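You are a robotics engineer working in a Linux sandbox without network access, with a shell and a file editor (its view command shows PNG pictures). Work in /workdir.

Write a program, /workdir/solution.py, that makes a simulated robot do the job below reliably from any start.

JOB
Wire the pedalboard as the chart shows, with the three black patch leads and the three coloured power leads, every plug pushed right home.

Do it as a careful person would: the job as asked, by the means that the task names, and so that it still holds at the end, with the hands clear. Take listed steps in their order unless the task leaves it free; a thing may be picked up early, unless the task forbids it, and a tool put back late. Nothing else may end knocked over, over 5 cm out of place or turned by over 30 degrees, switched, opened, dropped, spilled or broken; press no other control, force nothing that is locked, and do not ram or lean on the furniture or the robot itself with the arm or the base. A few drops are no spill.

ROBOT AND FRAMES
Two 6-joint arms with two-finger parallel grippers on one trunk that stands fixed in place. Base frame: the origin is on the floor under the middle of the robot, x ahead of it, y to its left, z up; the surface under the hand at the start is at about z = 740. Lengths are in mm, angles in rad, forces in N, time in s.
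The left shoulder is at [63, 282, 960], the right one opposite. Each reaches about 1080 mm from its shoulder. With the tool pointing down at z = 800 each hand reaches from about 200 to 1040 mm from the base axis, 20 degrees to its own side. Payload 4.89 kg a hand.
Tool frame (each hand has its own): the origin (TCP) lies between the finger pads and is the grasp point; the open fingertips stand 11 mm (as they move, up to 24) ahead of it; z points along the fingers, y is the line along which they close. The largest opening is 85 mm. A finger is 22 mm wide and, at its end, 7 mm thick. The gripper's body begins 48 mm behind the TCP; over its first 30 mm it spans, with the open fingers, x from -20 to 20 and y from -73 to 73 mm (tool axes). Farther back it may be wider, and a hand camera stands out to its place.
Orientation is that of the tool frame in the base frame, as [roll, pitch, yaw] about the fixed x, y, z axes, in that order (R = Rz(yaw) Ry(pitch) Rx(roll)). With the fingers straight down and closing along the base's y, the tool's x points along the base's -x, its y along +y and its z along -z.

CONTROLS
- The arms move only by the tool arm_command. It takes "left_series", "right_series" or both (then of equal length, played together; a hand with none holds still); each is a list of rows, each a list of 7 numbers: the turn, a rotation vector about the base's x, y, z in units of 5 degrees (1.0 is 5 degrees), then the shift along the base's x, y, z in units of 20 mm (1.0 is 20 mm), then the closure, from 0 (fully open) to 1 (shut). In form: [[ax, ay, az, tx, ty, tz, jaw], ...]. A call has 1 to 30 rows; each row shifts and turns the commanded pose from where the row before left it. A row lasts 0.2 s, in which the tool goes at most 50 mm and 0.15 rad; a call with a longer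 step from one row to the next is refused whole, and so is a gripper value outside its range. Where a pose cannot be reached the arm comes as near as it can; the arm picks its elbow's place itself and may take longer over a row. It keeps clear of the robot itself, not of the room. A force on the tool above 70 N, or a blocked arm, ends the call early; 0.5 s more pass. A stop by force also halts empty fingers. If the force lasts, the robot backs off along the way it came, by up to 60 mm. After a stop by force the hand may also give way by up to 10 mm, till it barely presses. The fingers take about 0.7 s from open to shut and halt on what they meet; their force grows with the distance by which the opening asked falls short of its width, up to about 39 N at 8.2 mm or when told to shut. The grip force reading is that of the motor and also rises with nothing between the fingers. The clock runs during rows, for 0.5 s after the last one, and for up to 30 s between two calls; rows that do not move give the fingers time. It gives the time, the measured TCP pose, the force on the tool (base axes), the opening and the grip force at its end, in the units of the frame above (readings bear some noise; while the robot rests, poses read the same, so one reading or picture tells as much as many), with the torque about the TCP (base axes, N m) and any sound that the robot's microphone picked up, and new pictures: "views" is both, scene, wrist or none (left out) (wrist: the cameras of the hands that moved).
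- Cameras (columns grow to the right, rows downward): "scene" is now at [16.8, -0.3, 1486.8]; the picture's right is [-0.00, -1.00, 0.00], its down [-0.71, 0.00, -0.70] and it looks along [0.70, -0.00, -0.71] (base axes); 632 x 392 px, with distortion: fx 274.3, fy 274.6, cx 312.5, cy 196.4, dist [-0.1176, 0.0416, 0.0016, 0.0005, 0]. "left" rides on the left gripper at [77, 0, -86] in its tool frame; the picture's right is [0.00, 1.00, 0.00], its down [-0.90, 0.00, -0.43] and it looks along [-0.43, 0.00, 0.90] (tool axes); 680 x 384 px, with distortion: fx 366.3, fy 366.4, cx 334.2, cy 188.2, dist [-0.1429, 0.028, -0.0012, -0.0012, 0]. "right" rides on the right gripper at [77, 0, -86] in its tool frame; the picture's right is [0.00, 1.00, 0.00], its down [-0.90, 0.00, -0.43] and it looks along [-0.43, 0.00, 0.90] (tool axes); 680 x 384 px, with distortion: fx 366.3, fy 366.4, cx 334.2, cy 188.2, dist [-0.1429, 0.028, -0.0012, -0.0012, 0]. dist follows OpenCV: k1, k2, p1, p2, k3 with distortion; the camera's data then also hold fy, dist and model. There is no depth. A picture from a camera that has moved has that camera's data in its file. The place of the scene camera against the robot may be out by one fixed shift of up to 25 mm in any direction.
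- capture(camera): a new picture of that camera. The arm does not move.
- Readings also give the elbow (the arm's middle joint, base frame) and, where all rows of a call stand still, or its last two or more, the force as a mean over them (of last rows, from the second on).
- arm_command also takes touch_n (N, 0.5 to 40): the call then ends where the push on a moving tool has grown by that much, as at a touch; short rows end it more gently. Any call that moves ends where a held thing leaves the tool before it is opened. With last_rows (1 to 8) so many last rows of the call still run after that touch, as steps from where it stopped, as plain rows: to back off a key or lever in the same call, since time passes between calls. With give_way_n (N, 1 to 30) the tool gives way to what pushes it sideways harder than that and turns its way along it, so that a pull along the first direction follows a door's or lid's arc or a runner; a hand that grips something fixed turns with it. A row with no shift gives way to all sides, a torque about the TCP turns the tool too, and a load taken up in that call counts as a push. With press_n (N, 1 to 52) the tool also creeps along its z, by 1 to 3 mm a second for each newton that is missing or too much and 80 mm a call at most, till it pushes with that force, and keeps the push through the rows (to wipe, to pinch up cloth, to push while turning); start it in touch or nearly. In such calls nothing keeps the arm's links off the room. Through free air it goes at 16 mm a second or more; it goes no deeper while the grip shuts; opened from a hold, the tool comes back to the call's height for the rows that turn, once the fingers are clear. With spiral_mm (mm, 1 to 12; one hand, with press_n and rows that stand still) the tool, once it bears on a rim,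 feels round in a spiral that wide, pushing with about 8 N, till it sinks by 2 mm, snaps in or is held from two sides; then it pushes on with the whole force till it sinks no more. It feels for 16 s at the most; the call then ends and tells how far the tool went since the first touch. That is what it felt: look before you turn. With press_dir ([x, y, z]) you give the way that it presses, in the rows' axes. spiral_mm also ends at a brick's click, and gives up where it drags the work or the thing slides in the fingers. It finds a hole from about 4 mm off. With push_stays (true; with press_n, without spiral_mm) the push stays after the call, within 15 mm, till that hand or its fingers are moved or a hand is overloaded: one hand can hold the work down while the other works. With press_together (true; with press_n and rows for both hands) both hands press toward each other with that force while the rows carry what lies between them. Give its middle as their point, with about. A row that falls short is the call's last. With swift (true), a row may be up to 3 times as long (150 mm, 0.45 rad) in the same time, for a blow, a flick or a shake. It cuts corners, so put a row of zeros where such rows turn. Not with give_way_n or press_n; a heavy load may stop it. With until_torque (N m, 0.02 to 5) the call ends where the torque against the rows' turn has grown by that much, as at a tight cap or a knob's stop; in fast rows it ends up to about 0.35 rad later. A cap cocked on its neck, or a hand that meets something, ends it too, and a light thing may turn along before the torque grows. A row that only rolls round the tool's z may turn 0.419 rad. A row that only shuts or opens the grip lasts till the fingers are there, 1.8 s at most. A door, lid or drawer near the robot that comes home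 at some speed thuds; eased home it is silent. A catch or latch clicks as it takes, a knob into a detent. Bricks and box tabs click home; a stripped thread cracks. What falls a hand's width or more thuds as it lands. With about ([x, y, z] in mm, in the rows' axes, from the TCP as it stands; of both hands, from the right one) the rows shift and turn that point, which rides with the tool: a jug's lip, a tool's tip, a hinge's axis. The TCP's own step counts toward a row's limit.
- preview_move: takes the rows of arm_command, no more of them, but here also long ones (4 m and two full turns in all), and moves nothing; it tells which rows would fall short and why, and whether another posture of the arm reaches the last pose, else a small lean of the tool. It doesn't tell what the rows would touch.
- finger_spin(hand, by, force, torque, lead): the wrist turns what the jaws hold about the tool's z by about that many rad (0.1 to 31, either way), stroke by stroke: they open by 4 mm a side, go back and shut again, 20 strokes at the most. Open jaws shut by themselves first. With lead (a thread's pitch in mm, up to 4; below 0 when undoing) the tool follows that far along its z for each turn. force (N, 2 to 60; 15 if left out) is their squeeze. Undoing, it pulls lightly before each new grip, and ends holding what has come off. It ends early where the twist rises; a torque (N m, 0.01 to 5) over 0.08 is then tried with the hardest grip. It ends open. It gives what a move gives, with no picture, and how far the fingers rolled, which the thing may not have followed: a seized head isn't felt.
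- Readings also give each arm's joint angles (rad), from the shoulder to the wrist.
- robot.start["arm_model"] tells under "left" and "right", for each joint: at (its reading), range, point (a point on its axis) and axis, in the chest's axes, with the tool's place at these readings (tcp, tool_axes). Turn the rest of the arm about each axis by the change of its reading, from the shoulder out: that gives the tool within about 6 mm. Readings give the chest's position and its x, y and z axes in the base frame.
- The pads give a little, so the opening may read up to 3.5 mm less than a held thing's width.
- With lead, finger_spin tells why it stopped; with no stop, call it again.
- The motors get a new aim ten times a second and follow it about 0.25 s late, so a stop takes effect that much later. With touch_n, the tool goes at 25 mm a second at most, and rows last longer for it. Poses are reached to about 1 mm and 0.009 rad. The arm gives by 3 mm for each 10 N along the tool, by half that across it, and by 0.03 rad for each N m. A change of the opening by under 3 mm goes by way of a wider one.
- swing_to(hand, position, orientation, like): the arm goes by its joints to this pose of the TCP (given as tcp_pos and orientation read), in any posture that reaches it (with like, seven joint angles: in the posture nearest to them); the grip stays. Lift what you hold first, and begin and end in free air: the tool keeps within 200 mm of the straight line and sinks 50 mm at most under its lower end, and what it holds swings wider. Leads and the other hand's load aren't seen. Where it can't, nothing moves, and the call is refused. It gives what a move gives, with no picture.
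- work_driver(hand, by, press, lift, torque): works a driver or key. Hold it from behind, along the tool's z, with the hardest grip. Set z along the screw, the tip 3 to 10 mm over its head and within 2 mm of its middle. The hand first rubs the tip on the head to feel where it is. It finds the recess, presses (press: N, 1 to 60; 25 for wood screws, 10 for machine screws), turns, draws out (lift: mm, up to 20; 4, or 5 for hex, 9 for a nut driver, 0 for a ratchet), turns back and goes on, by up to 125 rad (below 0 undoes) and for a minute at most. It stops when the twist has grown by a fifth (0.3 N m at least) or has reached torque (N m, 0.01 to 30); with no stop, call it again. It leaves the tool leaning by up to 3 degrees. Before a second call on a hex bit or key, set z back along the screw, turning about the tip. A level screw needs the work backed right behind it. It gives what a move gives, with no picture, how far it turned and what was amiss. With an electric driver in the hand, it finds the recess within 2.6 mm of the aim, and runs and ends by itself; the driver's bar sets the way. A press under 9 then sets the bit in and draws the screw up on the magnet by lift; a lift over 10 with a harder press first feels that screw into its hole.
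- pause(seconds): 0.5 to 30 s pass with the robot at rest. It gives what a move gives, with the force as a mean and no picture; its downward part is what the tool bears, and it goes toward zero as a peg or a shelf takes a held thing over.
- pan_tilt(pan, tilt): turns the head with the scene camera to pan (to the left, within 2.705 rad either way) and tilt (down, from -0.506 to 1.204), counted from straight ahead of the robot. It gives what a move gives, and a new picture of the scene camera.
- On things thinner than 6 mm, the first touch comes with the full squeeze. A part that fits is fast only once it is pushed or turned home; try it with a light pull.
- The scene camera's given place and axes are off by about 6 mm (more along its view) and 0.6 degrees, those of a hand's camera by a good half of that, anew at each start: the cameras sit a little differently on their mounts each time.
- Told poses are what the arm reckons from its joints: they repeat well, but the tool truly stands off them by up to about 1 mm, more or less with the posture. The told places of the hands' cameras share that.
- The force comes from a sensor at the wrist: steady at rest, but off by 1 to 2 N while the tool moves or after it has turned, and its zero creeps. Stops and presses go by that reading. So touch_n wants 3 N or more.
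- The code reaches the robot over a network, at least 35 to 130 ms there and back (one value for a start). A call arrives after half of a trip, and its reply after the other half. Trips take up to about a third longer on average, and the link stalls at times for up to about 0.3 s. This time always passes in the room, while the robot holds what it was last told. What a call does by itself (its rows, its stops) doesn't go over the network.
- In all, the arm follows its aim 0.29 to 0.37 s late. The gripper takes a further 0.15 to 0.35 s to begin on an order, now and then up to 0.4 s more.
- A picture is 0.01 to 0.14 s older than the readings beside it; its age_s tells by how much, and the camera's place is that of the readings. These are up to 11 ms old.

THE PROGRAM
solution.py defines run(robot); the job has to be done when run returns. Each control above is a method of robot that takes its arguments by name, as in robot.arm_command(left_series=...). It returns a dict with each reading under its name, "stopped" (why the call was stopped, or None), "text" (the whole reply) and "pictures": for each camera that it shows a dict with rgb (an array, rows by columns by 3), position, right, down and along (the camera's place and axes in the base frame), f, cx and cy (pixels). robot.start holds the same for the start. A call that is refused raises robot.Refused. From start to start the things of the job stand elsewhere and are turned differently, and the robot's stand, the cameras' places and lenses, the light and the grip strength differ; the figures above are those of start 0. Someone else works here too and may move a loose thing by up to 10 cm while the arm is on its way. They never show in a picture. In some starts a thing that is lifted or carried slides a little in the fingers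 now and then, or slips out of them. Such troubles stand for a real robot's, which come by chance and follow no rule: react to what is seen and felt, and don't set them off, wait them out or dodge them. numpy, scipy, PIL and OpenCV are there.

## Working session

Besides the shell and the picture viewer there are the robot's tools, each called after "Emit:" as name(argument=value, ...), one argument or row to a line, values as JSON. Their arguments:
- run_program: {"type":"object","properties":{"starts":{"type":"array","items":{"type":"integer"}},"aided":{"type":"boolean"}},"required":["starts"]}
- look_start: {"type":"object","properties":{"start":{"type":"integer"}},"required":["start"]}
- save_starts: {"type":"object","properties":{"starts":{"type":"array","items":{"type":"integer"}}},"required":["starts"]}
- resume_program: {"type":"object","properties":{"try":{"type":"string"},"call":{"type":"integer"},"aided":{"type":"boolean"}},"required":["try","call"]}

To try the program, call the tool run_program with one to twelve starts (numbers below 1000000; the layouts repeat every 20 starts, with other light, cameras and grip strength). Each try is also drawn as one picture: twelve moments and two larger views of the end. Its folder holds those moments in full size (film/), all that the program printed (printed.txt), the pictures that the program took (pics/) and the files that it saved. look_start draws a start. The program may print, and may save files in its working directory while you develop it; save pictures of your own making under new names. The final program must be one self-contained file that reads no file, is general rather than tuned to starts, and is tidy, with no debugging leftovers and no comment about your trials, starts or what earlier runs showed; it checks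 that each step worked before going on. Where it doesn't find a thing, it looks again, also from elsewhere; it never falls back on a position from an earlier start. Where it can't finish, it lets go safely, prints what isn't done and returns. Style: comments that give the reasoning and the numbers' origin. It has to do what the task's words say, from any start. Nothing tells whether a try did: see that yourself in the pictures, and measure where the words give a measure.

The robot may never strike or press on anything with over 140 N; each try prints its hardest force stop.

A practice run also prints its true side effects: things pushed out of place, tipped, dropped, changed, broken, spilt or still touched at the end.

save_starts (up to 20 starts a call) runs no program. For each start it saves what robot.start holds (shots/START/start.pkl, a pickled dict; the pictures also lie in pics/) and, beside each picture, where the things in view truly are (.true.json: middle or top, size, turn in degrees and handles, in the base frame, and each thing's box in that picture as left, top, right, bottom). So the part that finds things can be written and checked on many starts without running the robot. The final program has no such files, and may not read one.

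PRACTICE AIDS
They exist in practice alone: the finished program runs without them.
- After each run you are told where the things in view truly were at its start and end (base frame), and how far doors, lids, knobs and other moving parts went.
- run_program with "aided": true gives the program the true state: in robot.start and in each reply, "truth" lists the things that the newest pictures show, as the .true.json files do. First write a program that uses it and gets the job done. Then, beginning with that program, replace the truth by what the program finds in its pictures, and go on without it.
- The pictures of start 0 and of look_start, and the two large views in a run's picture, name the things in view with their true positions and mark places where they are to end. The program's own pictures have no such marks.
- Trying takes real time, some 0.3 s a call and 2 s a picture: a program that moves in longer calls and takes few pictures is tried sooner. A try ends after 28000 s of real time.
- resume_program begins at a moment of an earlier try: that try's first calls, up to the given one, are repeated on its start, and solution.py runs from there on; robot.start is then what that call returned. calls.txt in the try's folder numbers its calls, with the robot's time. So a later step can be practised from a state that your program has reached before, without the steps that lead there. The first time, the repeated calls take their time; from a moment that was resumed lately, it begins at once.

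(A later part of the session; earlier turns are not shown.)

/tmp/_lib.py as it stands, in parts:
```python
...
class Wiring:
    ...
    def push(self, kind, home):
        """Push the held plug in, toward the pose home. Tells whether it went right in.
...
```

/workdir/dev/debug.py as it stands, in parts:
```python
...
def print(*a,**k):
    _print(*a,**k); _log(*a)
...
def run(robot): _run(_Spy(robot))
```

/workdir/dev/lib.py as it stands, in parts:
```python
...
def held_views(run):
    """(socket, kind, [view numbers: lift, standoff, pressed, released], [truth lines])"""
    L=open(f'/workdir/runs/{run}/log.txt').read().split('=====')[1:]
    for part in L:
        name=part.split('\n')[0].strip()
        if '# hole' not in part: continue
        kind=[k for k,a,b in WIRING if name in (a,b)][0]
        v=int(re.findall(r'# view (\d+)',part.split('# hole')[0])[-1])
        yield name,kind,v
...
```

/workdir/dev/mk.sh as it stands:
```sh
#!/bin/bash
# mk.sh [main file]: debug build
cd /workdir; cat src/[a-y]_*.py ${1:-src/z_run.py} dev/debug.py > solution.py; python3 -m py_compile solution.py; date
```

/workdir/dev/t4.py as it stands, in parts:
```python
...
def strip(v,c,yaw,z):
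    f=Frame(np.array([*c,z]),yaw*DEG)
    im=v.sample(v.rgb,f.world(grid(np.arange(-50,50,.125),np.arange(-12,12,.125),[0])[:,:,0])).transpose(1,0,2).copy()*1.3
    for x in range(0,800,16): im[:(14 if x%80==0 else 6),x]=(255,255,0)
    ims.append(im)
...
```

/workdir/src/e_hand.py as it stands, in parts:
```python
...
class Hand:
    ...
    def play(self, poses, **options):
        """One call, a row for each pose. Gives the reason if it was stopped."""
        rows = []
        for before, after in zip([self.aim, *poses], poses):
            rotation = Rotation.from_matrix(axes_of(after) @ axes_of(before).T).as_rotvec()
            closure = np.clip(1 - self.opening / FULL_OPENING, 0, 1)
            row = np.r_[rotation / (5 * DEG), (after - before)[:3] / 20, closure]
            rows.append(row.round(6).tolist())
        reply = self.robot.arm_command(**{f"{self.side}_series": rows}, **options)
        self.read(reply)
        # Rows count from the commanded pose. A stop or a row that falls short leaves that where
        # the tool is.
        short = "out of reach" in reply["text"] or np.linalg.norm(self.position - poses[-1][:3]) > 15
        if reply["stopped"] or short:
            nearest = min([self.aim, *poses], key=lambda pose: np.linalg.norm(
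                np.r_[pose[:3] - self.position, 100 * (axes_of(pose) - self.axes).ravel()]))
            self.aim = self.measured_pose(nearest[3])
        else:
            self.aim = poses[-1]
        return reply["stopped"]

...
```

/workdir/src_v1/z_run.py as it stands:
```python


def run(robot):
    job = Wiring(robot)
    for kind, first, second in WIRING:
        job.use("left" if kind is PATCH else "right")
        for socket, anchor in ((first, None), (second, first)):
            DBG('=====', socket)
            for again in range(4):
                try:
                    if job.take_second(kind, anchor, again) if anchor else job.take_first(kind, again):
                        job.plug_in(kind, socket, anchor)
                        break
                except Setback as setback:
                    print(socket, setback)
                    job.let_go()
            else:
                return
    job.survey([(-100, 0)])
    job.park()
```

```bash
    the lower end of its body settles that; later the hold that is nearest to guess is taken.
    """
    def world(points):
        return points @ hand.axes.T + hand.position

    rear = (-kind.body, SLEEVE_SHARE * kind.radius)
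    along = np.arange(-kind.body - 10, kind.pin + 10, PROFILE_STEP)
    points = world(on_plug(guess, along, rear[1]))
    colours = profile(view, points, hand.axes[:, 1])
    edges = rear_edge(colours, kind) * (along < -kind.body + 10)
    DBG('edge', edges.max().round(2))
    if edges.max() < 0.45:
        return None
    marks = [(rear, points[edges.argmax()])]
    front, strengths = front_mark(colours, kind)
    expected = along[edges.argmax()] + front[0] - rear[0] + front[1] - rear[1]
    strengths *= abs(along - expected) < (0.25 if on_table else 0.14) * kind.body
    if strengths.max() > 0.3:
        marks.append((front, points[strengths.argmax()]))

    def misses(hold):
        rows = [view.project(world(on_plug(hold, *mark)))[1] - view.project(seen)[1]
                for mark, seen in marks]
        if not on_table:
            return np.r_[rows, 0.3 * (hold - guess) / [1, 1, 3 * DEG]]
        lowest = on_plug(hold, np.array([-kind.body, 0]))[:, 2].max()
        return np.r_[rows, lowest - guess[1], hold[2] / (15 * DEG)]

    hold = least_squares(misses, guess, x_scale=[1, 1, DEG]).x
    DBG('hold', hold[:2], round(hold[2] / DEG, 1), strengths.max().round(2))
    return hold


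def measure_gap(view, board, name, kind):
    """How far the body of the plug in a socket stands off the face, or None if there is none."""
    along = np.arange(-kind.body - kind.pin - 2, -kind.body + 6, PROFILE_STEP)
    height, across = SOCKET_HEIGHT + SLEEVE_SHARE * kind.radius, heading(board.yaw + np.pi / 2)
    edges = max((rear_edge(profile(view, board.world(box(along, [SOCKET_Y[name] + aside], [height])),
                                   across), kind) - 0.05 * abs(aside) for aside in (0, -2, 2, -4, 4)),
                key=np.max)
    DBG2('gap', name, edges.max().round(2), round(-kind.body - along[edges.argmax()], 1))
    return -kind.body - along[edges.argmax()] if edges.max() > 0.4 else None
E
rm src/f_job.py; cat > src/g_job.py <<'E'


# ---------------------------------------------------------------- the job

CARRY = 60.0            # fingertips over the table: clears the plugs that are in, which reach 50
CLEAR = KNOB_TOP + 7.0
LANE = -190.0           # leads are led along this x, outside the patch loops, which reach -160
STANDOFF = 7.0          # from pin to socket: the hole then shows just beyond the pin's tip
ATTEMPTS = 12           # at one socket, the fetching and freeing of its lead included
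# A parked hand is above the other arm's wrist, and no nearer to the room than it starts.
PARKED = {"left": pose_of([450, 330, 1200], 0.0), "right": pose_of([450, -400, 1200], 0.0)}
HIGH_Y = {"left": (-200, 320), "right": (-400, 130)}    # a raised hand keeps off the parked one


class Wiring:
    def __init__(self, robot):
        self.robot = robot
        self.left, self.right = Hand(robot, "left"), Hand(robot, "right")
        self.hand = self.right
        self.board, self.located = None, False
        self.table_z = TABLE_Z
        self.table = None                                       # the latest TableMap
        self.plugged = {}                                       # socket: kind of its lead
        self.tall = {side: np.zeros((0, 3)) for side in PARKED}     # points under tall things

    def above(self, x, y, height=CARRY, yaw=None):
        """The upright pose with the fingertips at this place in the board's frame."""
        return pose_of(self.board.world([x, y, height + FINGERTIP]),
                       self.board.yaw if yaw is None else yaw)

    def raised(self, height=CARRY):
        """The present pose, with the fingertips at least that high."""
        pose = self.hand.aim.copy()
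        pose[2] = max(pose[2], self.table_z + height + FINGERTIP)
        return pose

    def park(self):
        self.hand.move(self.raised(CLEAR), PARKED[self.hand.side])

    def use(self, hand):
        """Work with this hand from now on, the other one being out of its way."""
        if hand is not self.hand:
            self.park()
            self.hand = hand
        if not (hand.calibrated and self.located):
            self.locate_board()

    # ------------------------------------------------------------ getting to know the place

    def glimpse_board(self):
        """The board's rough place from the head camera, which looks round if need be."""
        pan, tilt = self.robot.start["head pan, tilt"]
        for aside, lower in ((0, 0), (0.3, 0.1), (-0.3, 0.1), (0, -0.2)):
            reply = self.robot.pan_tilt(pan=pan + aside, tilt=tilt + lower)
            board = find_board(View(reply["pictures"]["scene"]))
            if board:
                return board
        raise Setback("the pedalboard isn't in sight")

    def locate_board(self):
        """Find the board's exact place; a hand's first call also calibrates its camera."""
        hand = self.hand
        self.located = False
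        self.park()
        rough = self.glimpse_board()
        hand.opening = 20.0
        board = find_board(hand.look(viewing_pose(rough.world([110, 70, 60]), 400, rough.yaw,
                                                  20 * DEG)))
        if board is None:
            raise Setback("the hand camera doesn't find the pedalboard")
        self.board = board
        free = [name for name in SOCKET_Y if name not in self.plugged]
        if hand.calibrated:
            views = [(0.7 * SOCKET_Y[name], 0, 40) for name in (free[0], free[-1])]
        else:
            # Turns about two axes tell a shift of the camera from a shift of the board.
            views = [(100, 0, 45), (40, 45, 35), (0, 0, 8), (-20, -45, 35), (-100, 0, 45)]
            self.feel_table()
        board.origin[2] = self.table_z
        pictures, mount = [], hand.mount
        for y, yaw, lean in views:
            pose = viewing_pose(board.world([0, y, SOCKET_HEIGHT + 15]), 190,
                                board.yaw + yaw * DEG, lean * DEG)
            pictures.append(hand.look(pose).picture)
            fitted = fit_sockets(pictures, free, board, mount, not hand.calibrated)
            if fitted is None:
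                raise Setback("the views of the sockets don't agree")
            board, mount = fitted
        self.board, self.located, hand.mount, hand.calibrated = board, True, mount, True

    def feel_table(self):
        hand = self.hand
        self.survey([(LANE, 0)])
        spot = self.clear_spot(None)
        hand.opening = 20.0
        hand.move(self.above(*spot, CLEAR), self.above(*spot, 25))
        if not hand.move(self.above(*spot, -20), speed=8, touch=4):
            raise Setback("the fingers don't meet the table")
        self.table_z = hand.position[2] - FINGERTIP
        hand.move(self.raised(130))

    def overlook(self, target, distance):
        """A view down on target, with the camera as nearly over it as the arm's reach allows."""
        hand = self.hand
        for lean in np.arange(-12, 30, 4) * DEG:
            pose = viewing_pose(target, distance, 0.0, lean)
            pose[1] = np.clip(pose[1], *HIGH_Y[hand.side])
            if hand.reaches(pose):
                break
        if hand.aim[2] < self.raised(CLEAR)[2] - 5:
            hand.move(self.raised(CLEAR))
        hand.opening = FULL_OPENING
        return hand.look(pose)

    def survey(self, spots):
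        """Map the table round these spots (x, y in the board's frame), at 1 mm a pixel."""
        targets = self.board.world([[x, y, 0] for x, y in spots])
        # The fingers hide the picture's far third, so the camera is aimed beyond each spot.
        views = [self.overlook(target + [70, 0, 0], 370) for target in targets]
        hiding = [box([BOARD_FRONT, BOARD_BACK], [-BOARD_HALF_WIDTH, BOARD_HALF_WIDTH],
                      [0, PEDAL_FOOT]),
                  box([0, PEDAL_DEPTH + 4], [-224, 224], [PEDAL_FOOT, PEDAL_TOP + 2])]
        hiding += [box([-kind.body - 4, 0], [-8, 8], [-8, 8]) + [0, SOCKET_Y[name], SOCKET_HEIGHT]
                   for name, kind in self.plugged.items()]
        corners = np.vstack([targets - [220, 400, 0], targets + [220, 400, 0]])
        self.table = TableMap(views, corners, self.table_z, list(map(self.board.world, hiding)))

    def survey_at(self, y, attempt):
        """Map the table before the board or, far enough out, beside it. Each attempt differs a bit."""
        ahead, aside = 35 * (attempt % 3), 50 * (attempt % 2)
        if abs(y) < 250:
            self.use(self.hand)
            self.survey([(x - ahead, y - np.sign(y) * aside) for x in (-230, -60)])
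            return
        self.use(self.left if y > 0 else self.right)
        self.survey([(x + ahead, 330 - aside if y > 0 else aside - 380) for x in (-190, 10, 210)])
        # A chart leans back over its foot, which is 190 mm deep and may be hidden.
        tall = [self.table.cards() + back * heading(self.board.yaw) for back in (0, 60, 120, 180)]
        if y > 0:
            tall.append(self.table.wall(self.board))
        tall = np.vstack(tall)
        x, y, _ = self.board.local(tall).T
        self.tall[self.hand.side] = tall[(x > BOARD_BACK) | (abs(y) > 450)]

    def line_of(self, plug):
        """The cable of a plug on the table, from the plug on."""
        return self.table.trace(plug.tail(), plug.frame.yaw + np.pi, plug.kind.colour,
                                plug.kind.cable)

    def outlet(self, anchor):
        """Where the map shows the cable leaving the plug that is in this socket."""
        sleeve = self.plugged[anchor].body + SLEEVE
        return self.table.shown(self.board.world([-sleeve, SOCKET_Y[anchor], SOCKET_HEIGHT]))

    def seek(self, kind, anchor, y, attempt):
        """The plugs that would do, looked for round y first: the anchored lead's, else any."""
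        for place in (y, SOCKET_Y[anchor]) if anchor else (y, 0, *np.sign(y) * np.array([330, -330])):
            self.survey_at(place, attempt)
            plugs = self.table.plugs(kind)
            if anchor and kind is PATCH:    # the black leads look alike: follow each plug's cable
                ends = [np.linalg.norm(self.line_of(plug)[-8:] - self.outlet(anchor), axis=1).min()
                        for plug in plugs]
                DBG('ends', np.array(ends))
                loose = 6 - list(self.plugged.values()).count(PATCH)
                plugs = [plug for plug, end in zip(plugs, ends)
                         if end == min(ends) and (end < 30 or loose == 1)]
            if plugs:
                return plugs
        return []

    # ------------------------------------------------------------ picking up

    def has_room(self, hand, pose):
        """Whether the arm reaches this pose and keeps off the board, the charts and the wall."""
        axes = axes_of(pose)
        if not (hand.reaches(pose) and hand.reaches(shifted(pose, CLEAR * UP))
                and hand.outward * pose[1] > -250):
            return False
        # The nearly shut gripper's outline: height over the fingertips, half length, half width.
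        outline = [box([-x, 0, x], np.linspace(-y, y, 9), [FINGERTIP - height]) for height, x, y in (
            (0, 11, 17), (5, 11, 24), (28, 14, 30), (36, 14, 44), (55, 20, 58), (72, 20, 66))]
        outline.append(box([-25, 25], [-25, 25], [25]) + CAMERA_AT)
        x, y, z = self.board.local(np.vstack(outline) @ axes.T + pose[:3]).T
        hits = ((x > BOARD_FRONT - 4) & (x < BOARD_BACK + 4) & (z < KNOB_TOP + 4)
                & (abs(y) < np.where(z < PEDAL_FOOT + 4, BOARD_HALF_WIDTH + 4, 228)))
        for name, kind in self.plugged.items():
            hits |= ((abs(x) < kind.body + SLEEVE + 6) & (abs(y - SOCKET_Y[name]) < 12)
                     & (z < SOCKET_HEIGHT + 13))
        # The gripper's body, the camera and the forearm's end, each with its radius and 10 mm more.
        parts = [(pose[:3] - 60 * axes[:, 2], 78), (pose[:3] + axes @ CAMERA_AT, 50),
                 (hand.wrist(pose)[0], 72)]
        tall = np.vstack(list(self.tall.values()))[:, :2]
        return not hits.any() and all((np.linalg.norm(tall - middle[:2], axis=1) > radius).all()
                                      for middle, radius in parts)

    def grip_pose(self, hand, point, yaws, tilts):
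        """The least tilted pose that has room, with the fingertips round point, or None."""
        for tilt in tilts:
            for yaw in yaws:
                for toward in (yaw + np.pi / 2, yaw - np.pi / 2):
                    pose = pose_of(point, yaw, tilt * DEG, toward)
                    pose = shifted(pose, -(FINGERTIP - MAP_HEIGHT) * axes_of(pose)[:, 2])
                    if self.has_room(hand, pose):
                        return pose
        return None

    def plug_pose(self, hand, plug):
        frame = plug.frame.moved(-plug.kind.grip, 0)
        yaw = wrapped(frame.yaw)
        # The wrist lacks 20 degrees of a full turn; shutting fingers turn a plug that little.
        yaws = [yaw + whole + slack * DEG for slack in (0, -6, 6, -11, 11)
                for whole in (0, -2 * np.pi * np.sign(yaw)) if not slack or abs(yaw) > 2]
        return self.grip_pose(hand, frame.origin, yaws, (0, 3, 6, 10, 15, 20))

    def choose(self, hand, plugs):
        """Of these plugs the one that is best to grip, or None if the hand has room at none."""
        options = []
        for plug in plugs:
            pose = self.plug_pose(hand, plug)
            crowding = self.table.crowding(plug.frame.moved(-plug.kind.grip, 0), plug.kind.radius)
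            DBG('option', self.board.local(plug.frame.origin)[:2], round(wrapped(plug.frame.yaw - self.board.yaw) / DEG), round(plug.score, 2), round(crowding), None if pose is None else round(np.linalg.norm(pose[4:]) / DEG))
            if pose is not None:
                way = np.linalg.norm(self.board.local(plug.frame.origin) - [LANE, 0, 0])
                options.append((way + 6 * crowding + 15 * np.linalg.norm(pose[4:]) / DEG, plug))
        return min(options, key=lambda option: option[0])[1] if options else None

    def close_look(self, pose):
        """A map of what lies under pose, from where the fingertips just don't hide it."""
        hand = self.hand
        hover = shifted(pose, axes_of(pose) @ [-12, 0, -CLEAR])
        over = shifted(hover, np.clip(hand.aim[2] - hover[2], 0, 40) * UP)
        view = hand.look(over if hand.reaches(over) else hover, hover)
        return TableMap([view], pose[:3] + box([-90, 90], [-90, 90], [0]), self.table_z, [])

    def pinch(self, pose, **options):
        """Feel down to the table at pose and shut the fingers."""
        hand, down = self.hand, axes_of(pose)[:, 2]
        hand.move(shifted(pose, -CARRY * down), shifted(pose, -22 * down), speed=100)
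        # A stop takes 0.3 s, so the last stretch is slow.
        hand.move(shifted(pose, -14 * down), shifted(pose, 3 * down), speed=[20, 7], touch=4)
        hand.grip(0.0, **options)
        DBG('pinch', hand.position[2] - pose[2], hand.width, hand.position - pose[:3])
        if hand.width < 1.5:
            raise Setback("the fingers shut on nothing")

    def pick(self, plug):
        """Grip the plug's body. Gives its hold, or None if that is too slight to push it in."""
        hand, kind = self.hand, plug.kind
        hand.opening = 2 * kind.radius + 6.5
        same = [seen for seen in self.close_look(self.plug_pose(hand, plug)).plugs(kind)
                if np.linalg.norm(seen.frame.origin - plug.frame.origin) < 12
                and abs(wrapped(seen.frame.yaw - plug.frame.yaw)) < 20 * DEG]
        pose = self.plug_pose(hand, same[0]) if same else None
        if pose is None:
            raise Setback("the plug isn't where it was seen")
        DBG('pick', same[0].frame.origin, same[0].frame.origin - plug.frame.origin, round(same[0].frame.yaw / DEG), round(same[0].score, 2))
        TRUE('plug', pose[:3])
        self.pinch(pose, views="wrist")
        below = (hand.position[2] - self.table_z - kind.radius) / -hand.axes[2, 2]
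        # A plug whose axis is less than 3 mm up the pads springs out of them under load.
        if below > FINGERTIP - 3.2 or abs(hand.width - 2 * kind.radius) > 1.5:
            return None
        hold = measure_hold(hand, hand.view(), kind, np.array([kind.grip, below, 0.0]), True)
        return hold if self.fit_to_push(kind, hold) else None

    @staticmethod
    def fit_to_push(kind, hold):
        """Whether the fingers, which reach 11 mm ahead, stay off the pedal with the plug home."""
        return (hold is not None and abs(hold[2]) < 14 * DEG and hold[0] < kind.body + 2
                and hold[0] > 12 + (PEDAL_TOP - SOCKET_HEIGHT) * max(0, hold[2]))

    def clear_spot(self, anchor, y=None):
        """A bare place before the board, near the hand or y, within an anchored lead's reach."""
        board, table = self.board, self.table
        spots = box(np.arange(-240, -130, 10), np.arange(-360, 341, 10), [0])
        free = cv2.distanceTransform((table.seen & (table.taken < 0.5)).astype(np.uint8),
                                     cv2.DIST_L2, 3)
        near = board.local(self.hand.position) if y is None else [LANE, y, 0]
        cost = (np.linalg.norm((spots - near)[:, :2], axis=1)
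                + 4 * np.maximum(0, 55 - table.at(free, board.world(spots))))
        if anchor:
            kind = self.plugged[anchor]
            span = np.linalg.norm(spots - [-kind.body - SLEEVE, SOCKET_Y[anchor], 0], axis=1)
            cost += 100 * np.maximum(0, span - 0.8 * kind.cable)
        return spots[cost.argmin(), :2]

    def set_down(self, x, y, yaw=None):
        """Carry what is held to this place, lower it onto the table and let go."""
        self.hand.move(self.raised(), self.above(x, y, yaw=yaw), self.above(x, y, 15, yaw), speed=100)
        self.hand.move(self.above(x, y, 1.5, yaw), speed=10, touch=4)
        self.let_go()

    def let_go(self):
        if self.hand.opening == 0:
            self.hand.grip(self.hand.width + 5)
        self.hand.move(self.raised(CLEAR), speed=100)

    def grip_cable(self, line, colour, best):
        """Grip a cable at the free place nearest to index best of its line. Gives that index."""
        hand = self.hand

        def pose_at(frame):
            yaw = wrapped(2 * frame.yaw) / 2
            return self.grip_pose(hand, frame.origin, (yaw, yaw - np.pi * np.sign(yaw)), (0, 4, 8))

        stretch = box(np.arange(-10, 10.1), [0], [0])
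        for index in sorted(range(3, len(line) - 3), key=lambda index: abs(index - best)):
            frame = Frame(line[index], np.arctan2(*(line[index + 2] - line[index - 2])[1::-1]))
            if (self.table.at(self.table.cables[colour], frame.world(stretch)).mean() > 0.6
                    and self.table.crowding(frame, 4) < 8 and pose_at(frame) is not None):
                break
        else:
            raise Setback(f"no free stretch of the {colour} cable is within reach")
        hand.opening = 14.0
        near = self.close_look(pose_at(frame))
        layer = blurred(near.cables[colour], 2)
        change, score = climb(lambda x: near.at(layer, frame.moved(0, *x).world(stretch)).mean(),
                              [2, 8 * DEG])
        pose = pose_at(frame.moved(0, *change))
        DBG('cable', index, best, frame.origin, change, score)
        if score < 0.35 or abs(change[0]) > 10 or pose is None:
            raise Setback("the cable isn't where it was seen")
        self.pinch(pose)
        return index

    def draw_forward(self, plug, distance):
        """Draw a loose lead toward the robot by the middle of its cable, past the board's end."""
        line = self.line_of(plug)
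        self.grip_cable(line, plug.kind.colour, len(line) // 2)
        x, y, _ = self.board.local(self.hand.position)
        self.set_down(np.clip(x - distance, -260, -130), np.clip(y, -350, 330), self.hand.aim[3])

    def draw_out(self, line, kind, anchor):
        """Draw a plug that can't be gripped onto bare table, by its cable's line."""
        self.grip_cable(line, kind.colour, 0)
        self.set_down(*self.clear_spot(anchor), self.hand.aim[3])

    # ------------------------------------------------------------ plugging in

    def facing(self, socket, hold, gap):
        """The pose that has the held plug on the socket's axis, its body that far off the face."""
        pose = pose_of(self.board.world([-gap, SOCKET_Y[socket], SOCKET_HEIGHT]), self.board.yaw,
                       -hold[2])
        return shifted(pose, -axes_of(pose) @ on_plug(hold, 0.0))

    def sight_socket(self, view, socket):
        """Make up for a small shift of the board, from the hole as it shows between the fingers."""
        pixel = find_socket(view, self.board, socket, 7, size=5.0, least=0.7)
        if pixel is not None:
            expected = socket_at(self.board, socket)
            shift = view.cast([pixel], expected, UP)[0] - expected
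            self.board = Frame(self.board.origin + shift, self.board.yaw)
        DBG('hole', None if pixel is None else shift[:2])
        return pixel is not None

    def push(self, kind, home):
        """Push the held plug in, toward the pose home. Tells whether it went right in.

        A plug snaps some 1.7 mm short of its stop, and the board slides from about 20 N on; the
        arm gives by 1 mm for each 2.7 N, so steps of 1.6 mm reach the one and spare the other.
        """
        hand, inward = self.hand, heading(self.board.yaw)

        def lacking():
            return (home[:3] - hand.position) @ inward

        depth = -lacking()
        hand.move(shifted(home, depth * inward), speed=40)
        rest, force, since_snap = hand.force, 0.0, 0
        for stop in [5 - kind.pin, *np.arange(1.0, 16, 1.6)]:
            if stop < depth:
                continue
            before = lacking()
            most = 8 if stop < -15 else 2 * kind.drag + 3       # a long pin starts in freely
            blocked = hand.move(shifted(home, stop * inward), speed=12,
                                touch=max(4, most - force) if stop - depth > 2 else None)
            force, depth = (rest - hand.force) @ inward, stop
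            since_snap += since_snap > 0 or "snap" in hand.heard
            stands = before - lacking() < 0.5
            DBG('push', round(stop, 1), round(lacking(), 1), round(force, 1), blocked, hand.heard)
            if since_snap and not blocked and (stands or since_snap > 3):
                return True
            if blocked or force > most:
                return since_snap > 0 or lacking() < 2
        return since_snap > 0

    def release(self, kind, socket):
        """Let go of a plug that is in, and look whether it stays."""
        hand = self.hand
        hand.move(hand.measured_pose(hand.aim[3]), speed=40)    # else the bent arm springs forward
        hand.grip(2 * kind.radius + 5)                          # any wider meets the next plugs
        gap = measure_gap(hand.look(self.raised(CLEAR), speed=100), self.board, socket, kind)
        DBG('gap', gap)
        TRUE('plug', socket_at(self.board, socket), 22)
        if gap is None:
            self.plugged.pop(socket, None)
            raise Setback("the plug didn't stay in its socket")
        self.plugged[socket] = kind

    def plug_in(self, kind, socket, anchor, hold):
        hand, off = self.hand, kind.pin + STANDOFF
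        x, y, _ = self.board.local(hand.position)
        way = [self.raised()]
        if anchor is None:      # round the board's corner and the loops, with the rest trailing
            if x > LANE + 60 and abs(y) > 200:
                way.append(self.above(LANE, np.sign(y) * 330, yaw=hand.aim[3]))
            way.append(self.above(LANE, SOCKET_Y[socket]))
        way += [shifted(self.facing(socket, hold, off + back), (CARRY - SOCKET_HEIGHT + 6) * UP)
                for back in (30, 5)]
        view = hand.look(*way, self.facing(socket, hold, off), speed=120)
        # The pads fix the plug sideways; its height is what a slide in them leaves in doubt.
        for higher in (0, 2, -2, 4):
            TRUE('plug', hand.position, 28)
            hold = measure_hold(hand, view, kind, hold, False)
            if hand.width < kind.radius or not self.fit_to_push(kind, hold):
                hand.move(shifted(hand.aim, -25 * heading(self.board.yaw)), speed=60)
                raise Setback("the plug has slipped in the fingers")
            sighted = self.sight_socket(view, socket)
            if self.push(kind, shifted(self.facing(socket, hold, 0), higher * UP)):
                self.release(kind, socket)
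                return
            view = hand.look(shifted(self.facing(socket, hold, off), higher * UP), speed=30)
            if not sighted:
                break
        self.located = False
        raise Setback("the plug doesn't go in")

    def attempt(self, kind, socket, anchor, plugs, by_cable):
        """One step toward a filled socket: plug one of plugs in, or else bring it to hand."""
        if not plugs and not anchor:
            raise Setback(f"no loose {kind.colour} plug is in sight")
        if not plugs:           # it is hidden, but its cable leads to it
            line = self.table.trace(self.outlet(anchor), self.board.yaw + np.pi, kind.colour,
                                    kind.cable)
            self.draw_out(line[:len(line) // 2:-1], kind, anchor)
            return
        farthest = max(self.board.local(plug.frame.origin)[0] for plug in plugs)
        if not anchor and kind is not PATCH and farthest > 70:
            self.draw_forward(plugs[0], farthest + 40)      # else its tail would catch on the board
            return
        over_socket = self.above(-kind.grip, SOCKET_Y[socket], CLEAR)
        hands = [self.hand, self.left if self.hand is self.right else self.right]
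        for hand in [] if by_cable else sorted(hands, key=lambda hand: not hand.reaches(over_socket)):
            plug = self.choose(hand, plugs)
            if plug is not None:
                self.use(hand)
                hold = self.pick(plug)
                if not hand.reaches(over_socket):
                    self.set_down(*self.clear_spot(anchor, 0.0))    # for the other hand
                elif hold is None:
                    self.set_down(*self.clear_spot(anchor))
                else:
                    self.plug_in(kind, socket, anchor, hold)
                return
        self.draw_out(self.line_of(plugs[0]), kind, anchor)

    def connect(self, kind, socket, anchor):
        """Fill a socket, with the lead that is in socket anchor or with a loose one."""
        side = 1 if kind is PATCH else -1       # where such leads are looked for first
        y = np.clip(SOCKET_Y[anchor] + side * 0.5 * kind.cable, -200, 200) if anchor else side * 330
        setbacks = 0
        for attempt in range(ATTEMPTS):
            try:
                plugs = self.seek(kind, anchor, y, attempt)
                self.attempt(kind, socket, anchor, plugs, by_cable=setbacks % 3 == 2)
                setbacks = 0
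            except (Setback, self.robot.Refused) as setback:
                print(f"{socket}: {setback}")
                setbacks += 1
                self.recover(anchor)
            if socket in self.plugged:
                return True
            if self.located:
                y = self.board.local(self.hand.position)[1]     # the lead is where it was left
        return False

    def recover(self, anchor):
        """Lay down whatever the hand holds and lift it clear."""
        try:
            if self.hand.opening == 0 and self.hand.width > 1.5:
                self.set_down(*self.clear_spot(anchor))
            self.let_go()
        except (Setback, self.robot.Refused):
            self.let_go()

    # ------------------------------------------------------------ checking

    def inspect(self):
        """Look along the row of plugs. Gives those that stand out, and forgets those that are gone."""
        self.use(self.hand)
        gaps = {}
        for middle in (80, -120):
            view = self.overlook(self.board.world([0, middle, SOCKET_HEIGHT]), 260)
            gaps.update({name: measure_gap(view, self.board, name, kind)
                         for name, kind in self.plugged.items() if abs(SOCKET_Y[name] - middle) < 100})
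        DBG('gaps', {n: g and round(g, 1) for n, g in gaps.items()})
        gaps = {name: gap for name, gap in gaps.items() if gap is not None}
        self.plugged = {name: self.plugged[name] for name in gaps}
        if len(gaps) > 4:       # a board that has slid a little shifts them all along one line
            ys, values = np.array([[SOCKET_Y[name], gap] for name, gap in gaps.items()]).T
            line = least_squares(lambda x: values - x[0] - x[1] * ys / 200, [0, 0], loss="soft_l1",
                                 f_scale=0.2)
            gaps = dict(zip(gaps, line.fun))
        return {name: gap for name, gap in gaps.items() if gap > 1.0}

    def push_again(self, socket, gap):
        kind = self.plugged[socket]
        hold = np.array([kind.grip, FINGERTIP - kind.radius, 0.0])
        over = self.above(-gap - kind.grip, SOCKET_Y[socket], CLEAR)
        if not self.hand.reaches(over):
            self.use(self.left if self.hand is self.right else self.right)
        hand = self.hand
        hand.opening = 2 * kind.radius + 5
        hand.move(shifted(over, 30 * UP))
        hand.look(shifted(over, (CARRY - CLEAR) * UP))
        if hand.move(self.facing(socket, hold, gap), speed=10, touch=4):
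            raise Setback("the fingers don't get round the plug")
        hand.grip(0.0)
        self.push(kind, self.facing(socket, hold, 0))
        self.release(kind, socket)

    def wire(self):
        """Do the job, check it and mend what the check shows. Gives the sockets that aren't done."""
        for _ in range(3):
            stuck = None
            for kind, *pair in WIRING:
                for socket, other in (pair, pair[::-1]):
                    # A half-plugged lead's loose plug must not pass for another lead's.
                    if socket not in self.plugged and kind is not stuck:
                        DBG('=====', socket)
                        if not self.connect(kind, socket, other if other in self.plugged else None):
                            stuck = kind
            DBG('=====', 'inspect')
            proud = self.inspect()
            undone = [name for _, *pair in WIRING for name in pair
                      if name in proud or name not in self.plugged]
            if not undone:
                break
            for socket, gap in proud.items():
                try:
                    self.push_again(socket, gap)
                except Setback as setback:
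                    print(f"{socket}: {setback}")
                    self.let_go()
        return undone
E
cat > src/z_run.py <<'E'


def run(robot):
    job = Wiring(robot)
    JOB(job)
    try:
        undone = job.wire()
    except (Setback, robot.Refused) as setback:
        print(f"Can't go on: {setback}")
        undone = [name for _, *pair in WIRING for name in pair if name not in job.plugged]
        undone.append("the last check")
    job.let_go()
    job.park()
    print("Not done: " + ", ".join(undone) if undone else "All twelve plugs are home.")
E
python3 - <<'E'
def sub(p,*pairs):
    s=open(p).read()
    for a,b in pairs:
        assert s.count(a)==1,(p,a,s.count(a))
        s=s.replace(a,b)
    open(p,'w').write(s)
sub('/workdir/src/d_table.py',
('''    def cards(self):''','''    def slant(self, point):
        """How far the line of sight to a point runs sideways for each mm that it falls."""
        sight = np.array([self.at(self.sight[..., k], point[None])[0] for k in range(3)])
        return sight * [1, 1, 0] / -sight[2] if sight[2] < -100 else np.zeros(3)

    def shown(self, point):
        """Where the map shows a point that is above the table."""
        height = point[2] - self.origin[2]
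        return point + height * (self.slant(point) - UP)

    def cards(self):'''),
('''                    sight = np.array([self.at(self.sight[..., k], spot[None])[0] for k in range(3)])
                    slant = sight @ heading(frame.yaw) / sight[2]
                    found.append(Plug(kind, frame.moved(0.8 * kind.radius * slant, 0), best))
''','''                    back = 0.8 * kind.radius * self.slant(spot) @ heading(frame.yaw)
                    found.append(Plug(kind, frame.moved(-back, 0), best))
'''),
('''        self.sight = self.points - eyes / np.where(self.seen, weights, 1)[..., None]
''','''        eyes[self.seen] /= weights[self.seen, None]
        eyes[~self.seen] = views[-1].position
        self.sight = self.points - eyes
'''))
sub('/workdir/dev/debug.py',('    b=hand.board\n','    b=_N[3].board if _N[3] else None\n'),('_N=[0,0,None]','_N=[0,0,None,None]\ndef JOB(j): _N[3]=j'))
sub('/workdir/dev/lib.py',('def SAVE(*a): pass','def SAVE(*a): pass\nJOB=TRUE=SAVE'))
E
cat > dev/sub.py <<'E'
def sub(p,*pairs):
    p='/workdir/'+p; s=open(p).read()
    for a,b in pairs:
        assert s.count(a)==1,(p,a,s.count(a))
        s=s.replace(a,b)
    open(p,'w').write(s)
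E
cd dev; cat > t11.py <<'E'
from lib import *
import lib
class H: pass
out=[]
lib.DBG=lambda *a:None
lib.DBG2=lambda *a:out.append(a[2:])
for run in ('009_start4','009_start7','009_start12'):
  for name,kind,n in held_views(run):
    o='';hold=np.array([kind.grip,24.2-kind.radius,0]); out.clear()
    for k in (n-1,n):
        v=lv(f'/workdir/runs/{run}/view{k:03d}.pkl'); H.axes,H.position=v.d['axes'],v.d['position']
        hold=measure_hold(H,v,kind,hold,k<n); t=truth_in_hand(v,kind)
        c=on_plug(hold,(kind.pin-kind.body-10)/2)
        o+=f' {hold[0]:5.1f} p{hold[2]/DEG:5.1f}'+(f' err {-c[0]-t[0][0]:4.1f} {-c[2]-t[0][2]:4.1f} {hold[2]/DEG-t[1]:4.1f} |' if t else '')
    v.board.origin[2]+=.8
    find_socket(v,v.board,name,7,5.,.7)
    v=lv(f'/workdir/runs/{run}/view{n+2:03d}.pkl');v.board.origin[2]=740.2; measure_gap(v,v.board,name,kind)
    print(run[9:].ljust(2),kind.colour[:3],o,*[f'{a:.2f}' for a in (out[0][0],out[0][1][1],*out[0][2:],*out[1])])
E
python3 t11.py; python3 t7.py
```

```text
4  bla   19.2 p  0.0 err  1.3  0.4  0.0 |  19.0 p  3.4 err  0.8  0.6  0.4 | 0.95 367.37 0.20 0.10 1.02 6.90
4  bla   19.4 p -7.5 err  0.3  0.5 -1.5 |  18.4 p -7.3 err  0.4  0.4 -0.3 | 0.98 365.18 0.10 -0.10 0.20 25.80
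4  bla   11.3 p -1.2 err -0.3  0.7 -1.2 |  11.5 p  0.5 err -0.1  1.3 -0.5 | 0.98 367.55 0.20 -0.10 1.15 9.80
4  bla   15.3 p -2.4 err  0.9  0.5 -1.4 |  14.5 p -2.2 err  1.0  0.5 -0.2 | 0.98 365.15 0.30 -0.10 1.09 4.20
4  bla   15.8 p -0.0 err  0.9 -0.3 -0.0 |  15.6 p  0.0 err  1.2  0.3  0.0 | 0.98 367.67 0.30 -0.20 1.05 6.30
4  bla   14.7 p -4.1 err  1.3  0.7 -0.1 |  14.0 p -4.0 err  0.3  0.6 -0.0 | 0.98 366.65 0.10 -0.10 1.11 9.50
4  gre   16.5 p  0.2 err -1.0  0.2  0.2 |  16.6 p  0.0 err -1.3 -0.8  0.0 | 0.92 327.77 -0.20 0.00 0.92 0.60
4  gre   14.8 p  0.6 err -0.8  0.7 -0.4 |  14.5 p  1.1 err -1.2 -0.0  0.1 | 0.87 326.81 0.20 -0.30 0.84 0.50
4  blu   15.2 p -0.5 err -1.5  0.6 -0.5 |  15.6 p -1.1 err -1.6  0.6 -1.1 | 0.89 328.43 -0.00 0.50 1.23 0.50
4  blu   15.8 p  0.5 err -0.4 -0.7 -0.5 |  15.4 p  1.9 err -0.9 -0.7  0.9 | 0.94 328.60 -0.10 0.30 1.19 -3.20
4  ora   14.6 p -0.4  14.4 p  0.5 0.92 328.35 -0.70 0.40 1.64 -1.70
4  ora   15.8 p -0.8  15.4 p  0.7 0.95 337.02 -0.30 4.20 0.60 -5.20
7  bla   19.5 p  0.2 err -0.5 -0.5  0.2 |  19.6 p  0.1 err  0.6 -0.6 -0.9 | 0.95 360.66 -0.10 0.30 1.08 2.20
7  bla   18.6 p -3.0 err  0.0 -0.4 -1.0 |  19.2 p -2.9 err  0.2 -0.6 -0.9 | 0.95 359.90 0.00 0.20 1.14 3.90
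7  bla   14.6 p -2.8 err -0.6 -0.8 -0.8 |  14.4 p -2.5 err -0.0 -0.7 -0.5 | 0.94 363.04 -0.10 0.40 1.12 6.70
7  bla   18.6 p -2.8 err  0.2 -1.3 -0.8 |  18.8 p -2.9 err -0.5 -0.9 -0.9 | 0.94 360.56 -0.10 -0.00 1.10 4.10
7  bla   21.7 p -0.9 err  0.2 -0.3 -0.9 |  22.2 p -0.9 err -0.9  0.3 -0.9 | 0.87 360.00 -0.10 0.40 1.09 3.90
7  bla   21.5 p -4.1 err -0.2 -0.4 -1.1 |  22.3 p -3.8 err -1.3 -0.1 -0.8 | 0.90 359.67 -0.00 0.00 1.13 6.90
7  gre   16.3 p  0.0 err -1.0 -0.3  0.0 |  16.5 p -0.2 err -0.3 -0.1 -0.2 | 0.92 335.91 -0.20 0.30 1.03 0.10
12 bla   20.0 p  0.0 err -0.0 -0.0  0.0 |  20.0 p  0.6 err  0.9 -0.4 -0.4 | 0.97 355.11 0.30 0.30 1.19 1.90
12 bla   16.8 p -6.6 err  2.1 -1.0 -0.6 |  16.3 p -6.4 err  0.4 -0.5 -0.4 | 0.97 354.80 0.40 0.40 1.16 9.50
12 bla   15.4 p -1.2 err -0.9  0.2 -1.2 |  15.6 p  0.7 err  0.3 -0.1 -0.3 | 0.97 357.19 0.20 0.20 1.18 4.30
12 bla   17.6 p -0.6 err  1.5  0.3 -0.6 |  17.2 p -0.7 err  0.1 -1.0  0.3 | 0.97 355.03 0.30 0.40 1.17 4.80
12 bla   15.9 p -1.2 err -0.3  0.4 -1.2 |  16.0 p -1.2 err -0.4  0.7 -1.2 | 0.96 353.92 0.20 0.20 1.11 2.60
12 bla   17.6 p -0.4 err  2.3 -0.3 -0.4 |  17.3 p -0.4 err -0.2 -1.0 -0.4 | 0.97 356.50 0.10 0.30 1.14 5.80
12 gre   15.6 p  0.2 err -1.2  0.3  0.2 |  16.1 p -0.5 err -1.2  0.0 -0.5 | 0.87 329.53 0.10 0.20 1.04 0.10
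12 gre   15.1 p  0.2 err  0.6 -0.0  0.2 |  14.5 p  0.4 err -0.5 -0.0  0.4 | 0.87 331.14 0.20 -0.00 1.06 -0.30
12 blu   15.0 p  0.5 err -1.0 -0.2  0.5 |  15.1 p  0.4 err -1.3 -0.1  0.4 | 0.94 329.13 0.20 0.40 1.39 -0.10
12 blu   16.3 p -0.1 err  0.1  0.5 -0.1 |  15.9 p  0.5 err -0.4  0.6  0.5 | 0.90 329.86 0.30 0.50 1.34 -4.80
12 ora   15.7 p  0.5  15.4 p  1.0 0.95 333.95 -0.50 1.20 1.39 -5.40
12 ora   12.6 p -0.3  11.9 p  0.6 0.88 337.32 0.60 5.40 0.03 8.90
green [ 581.07 -103.39  743.97] 65 [0.81, 0.0, -0.49]
green [ 571.13 -124.57  743.97] -115 [0.81, 0.96, 0.9]
green [ 539.95 -120.27  743.69] 74 [0.65, 0.0, -0.37]
green [ 533.76 -142.76  743.69] -105 [0.67, 1.0, 0.71]
green [ 452.73 -191.93  743.38] 57 [0.64, 0.0, -0.37]
green [ 440.32 -211.6   743.38] -122 [0.66, 1.0, 0.36]
blue [ 496.29 -226.28  743.38] 95 [0.67, 0.0, -0.17]
blue [ 497.31 -248.51  743.38] -90 [0.73, 0.99, 0.62]
orange [ 531.24 -266.53  743.38] 103 [0.76, 0.0, -0.23]
orange [ 535.14 -288.49  743.38] -82 [0.79, 0.98, 0.66]
```

```bash
cd /workdir && dev/mk.sh; cat > dev/brief.py <<'E'
import sys,re,glob
# brief.py [-a] run...   : only the sockets with something odd unless -a
args=sys.argv[1:]; ALL='-a' in args
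for f in [g for a in args if a!='-a' for g in sorted(glob.glob(f'/workdir/runs/{a}'))]:
    print('##',f.split('/')[-1]); out=''; odd=False; pushes=[]; stats=[]
    def flush():
        global pushes,out,odd
        if pushes:
            sn=any('snap' in p for p in pushes); e=pushes[-1].split()
            out+=f"push({len(pushes)} lack {e[3]} F{e[4]}{' BLOCK' if e[5]=='True' else ''}{'' if sn else ' NOSNAP'}) "; odd|=not sn; pushes=[]; stats.append(e[4])
    for l in open(f+'/log.txt'):
        l=l.strip()
        if l.startswith('>'): last=l
        if l.startswith('# push'): pushes.append(l); continue
        if not l.startswith('>'): flush()
        if '=====' in l:
            if odd or ALL or out.count('[pinch')-out.count('CABLE')>1 or out.count('CABLE')>1: print(out)
            out=l[8:]+': '; odd=False
        elif l.startswith('# pinch'): a=l.split(); out+=f'[pinch {float(a[2]):.1f} w{a[3]}] '
        elif l.startswith('# gaps'): out+=' '.join(re.findall(r': (\S+?)[,}]',l))+' '; odd=True
        elif l.startswith('# gap'): out+='gap'+l.split()[2][:4]+' '
        elif l.startswith('# hole'): out+=re.sub(' +',' ',l[2:])+' '; odd|='None' in l
        elif l.startswith('# hold'): out+='h'+re.sub(' +',' ',l[7:]).rsplit(' ',1)[0]+' '
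        elif l.startswith('# view'): out=re.sub(r'v\d+ $','',out)+'v'+l.split()[2]+' '
        elif l.startswith('# cable'): out+='CABLE '
        elif l.startswith('>'):
            m=re.search(r"'heard': '([^']*)",l)
            if m and m.group(1)!='snap': out+='<'+m.group(1)+'> '; odd=True
            if 'out of reach' in l: out+='REACH#'+l.split()[1]+' '; odd=True
            if 'stopped' in l and 'as was asked' not in l: out+='STOP#'+l.split()[1]+' '; odd=True
        elif not l.startswith('#'): out+='{'+l.split(': ',1)[-1][:70]+'} '; odd=True
    print(out); print(last[:28],'F',*stats)
E
```

```text
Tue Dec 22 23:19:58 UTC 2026
```

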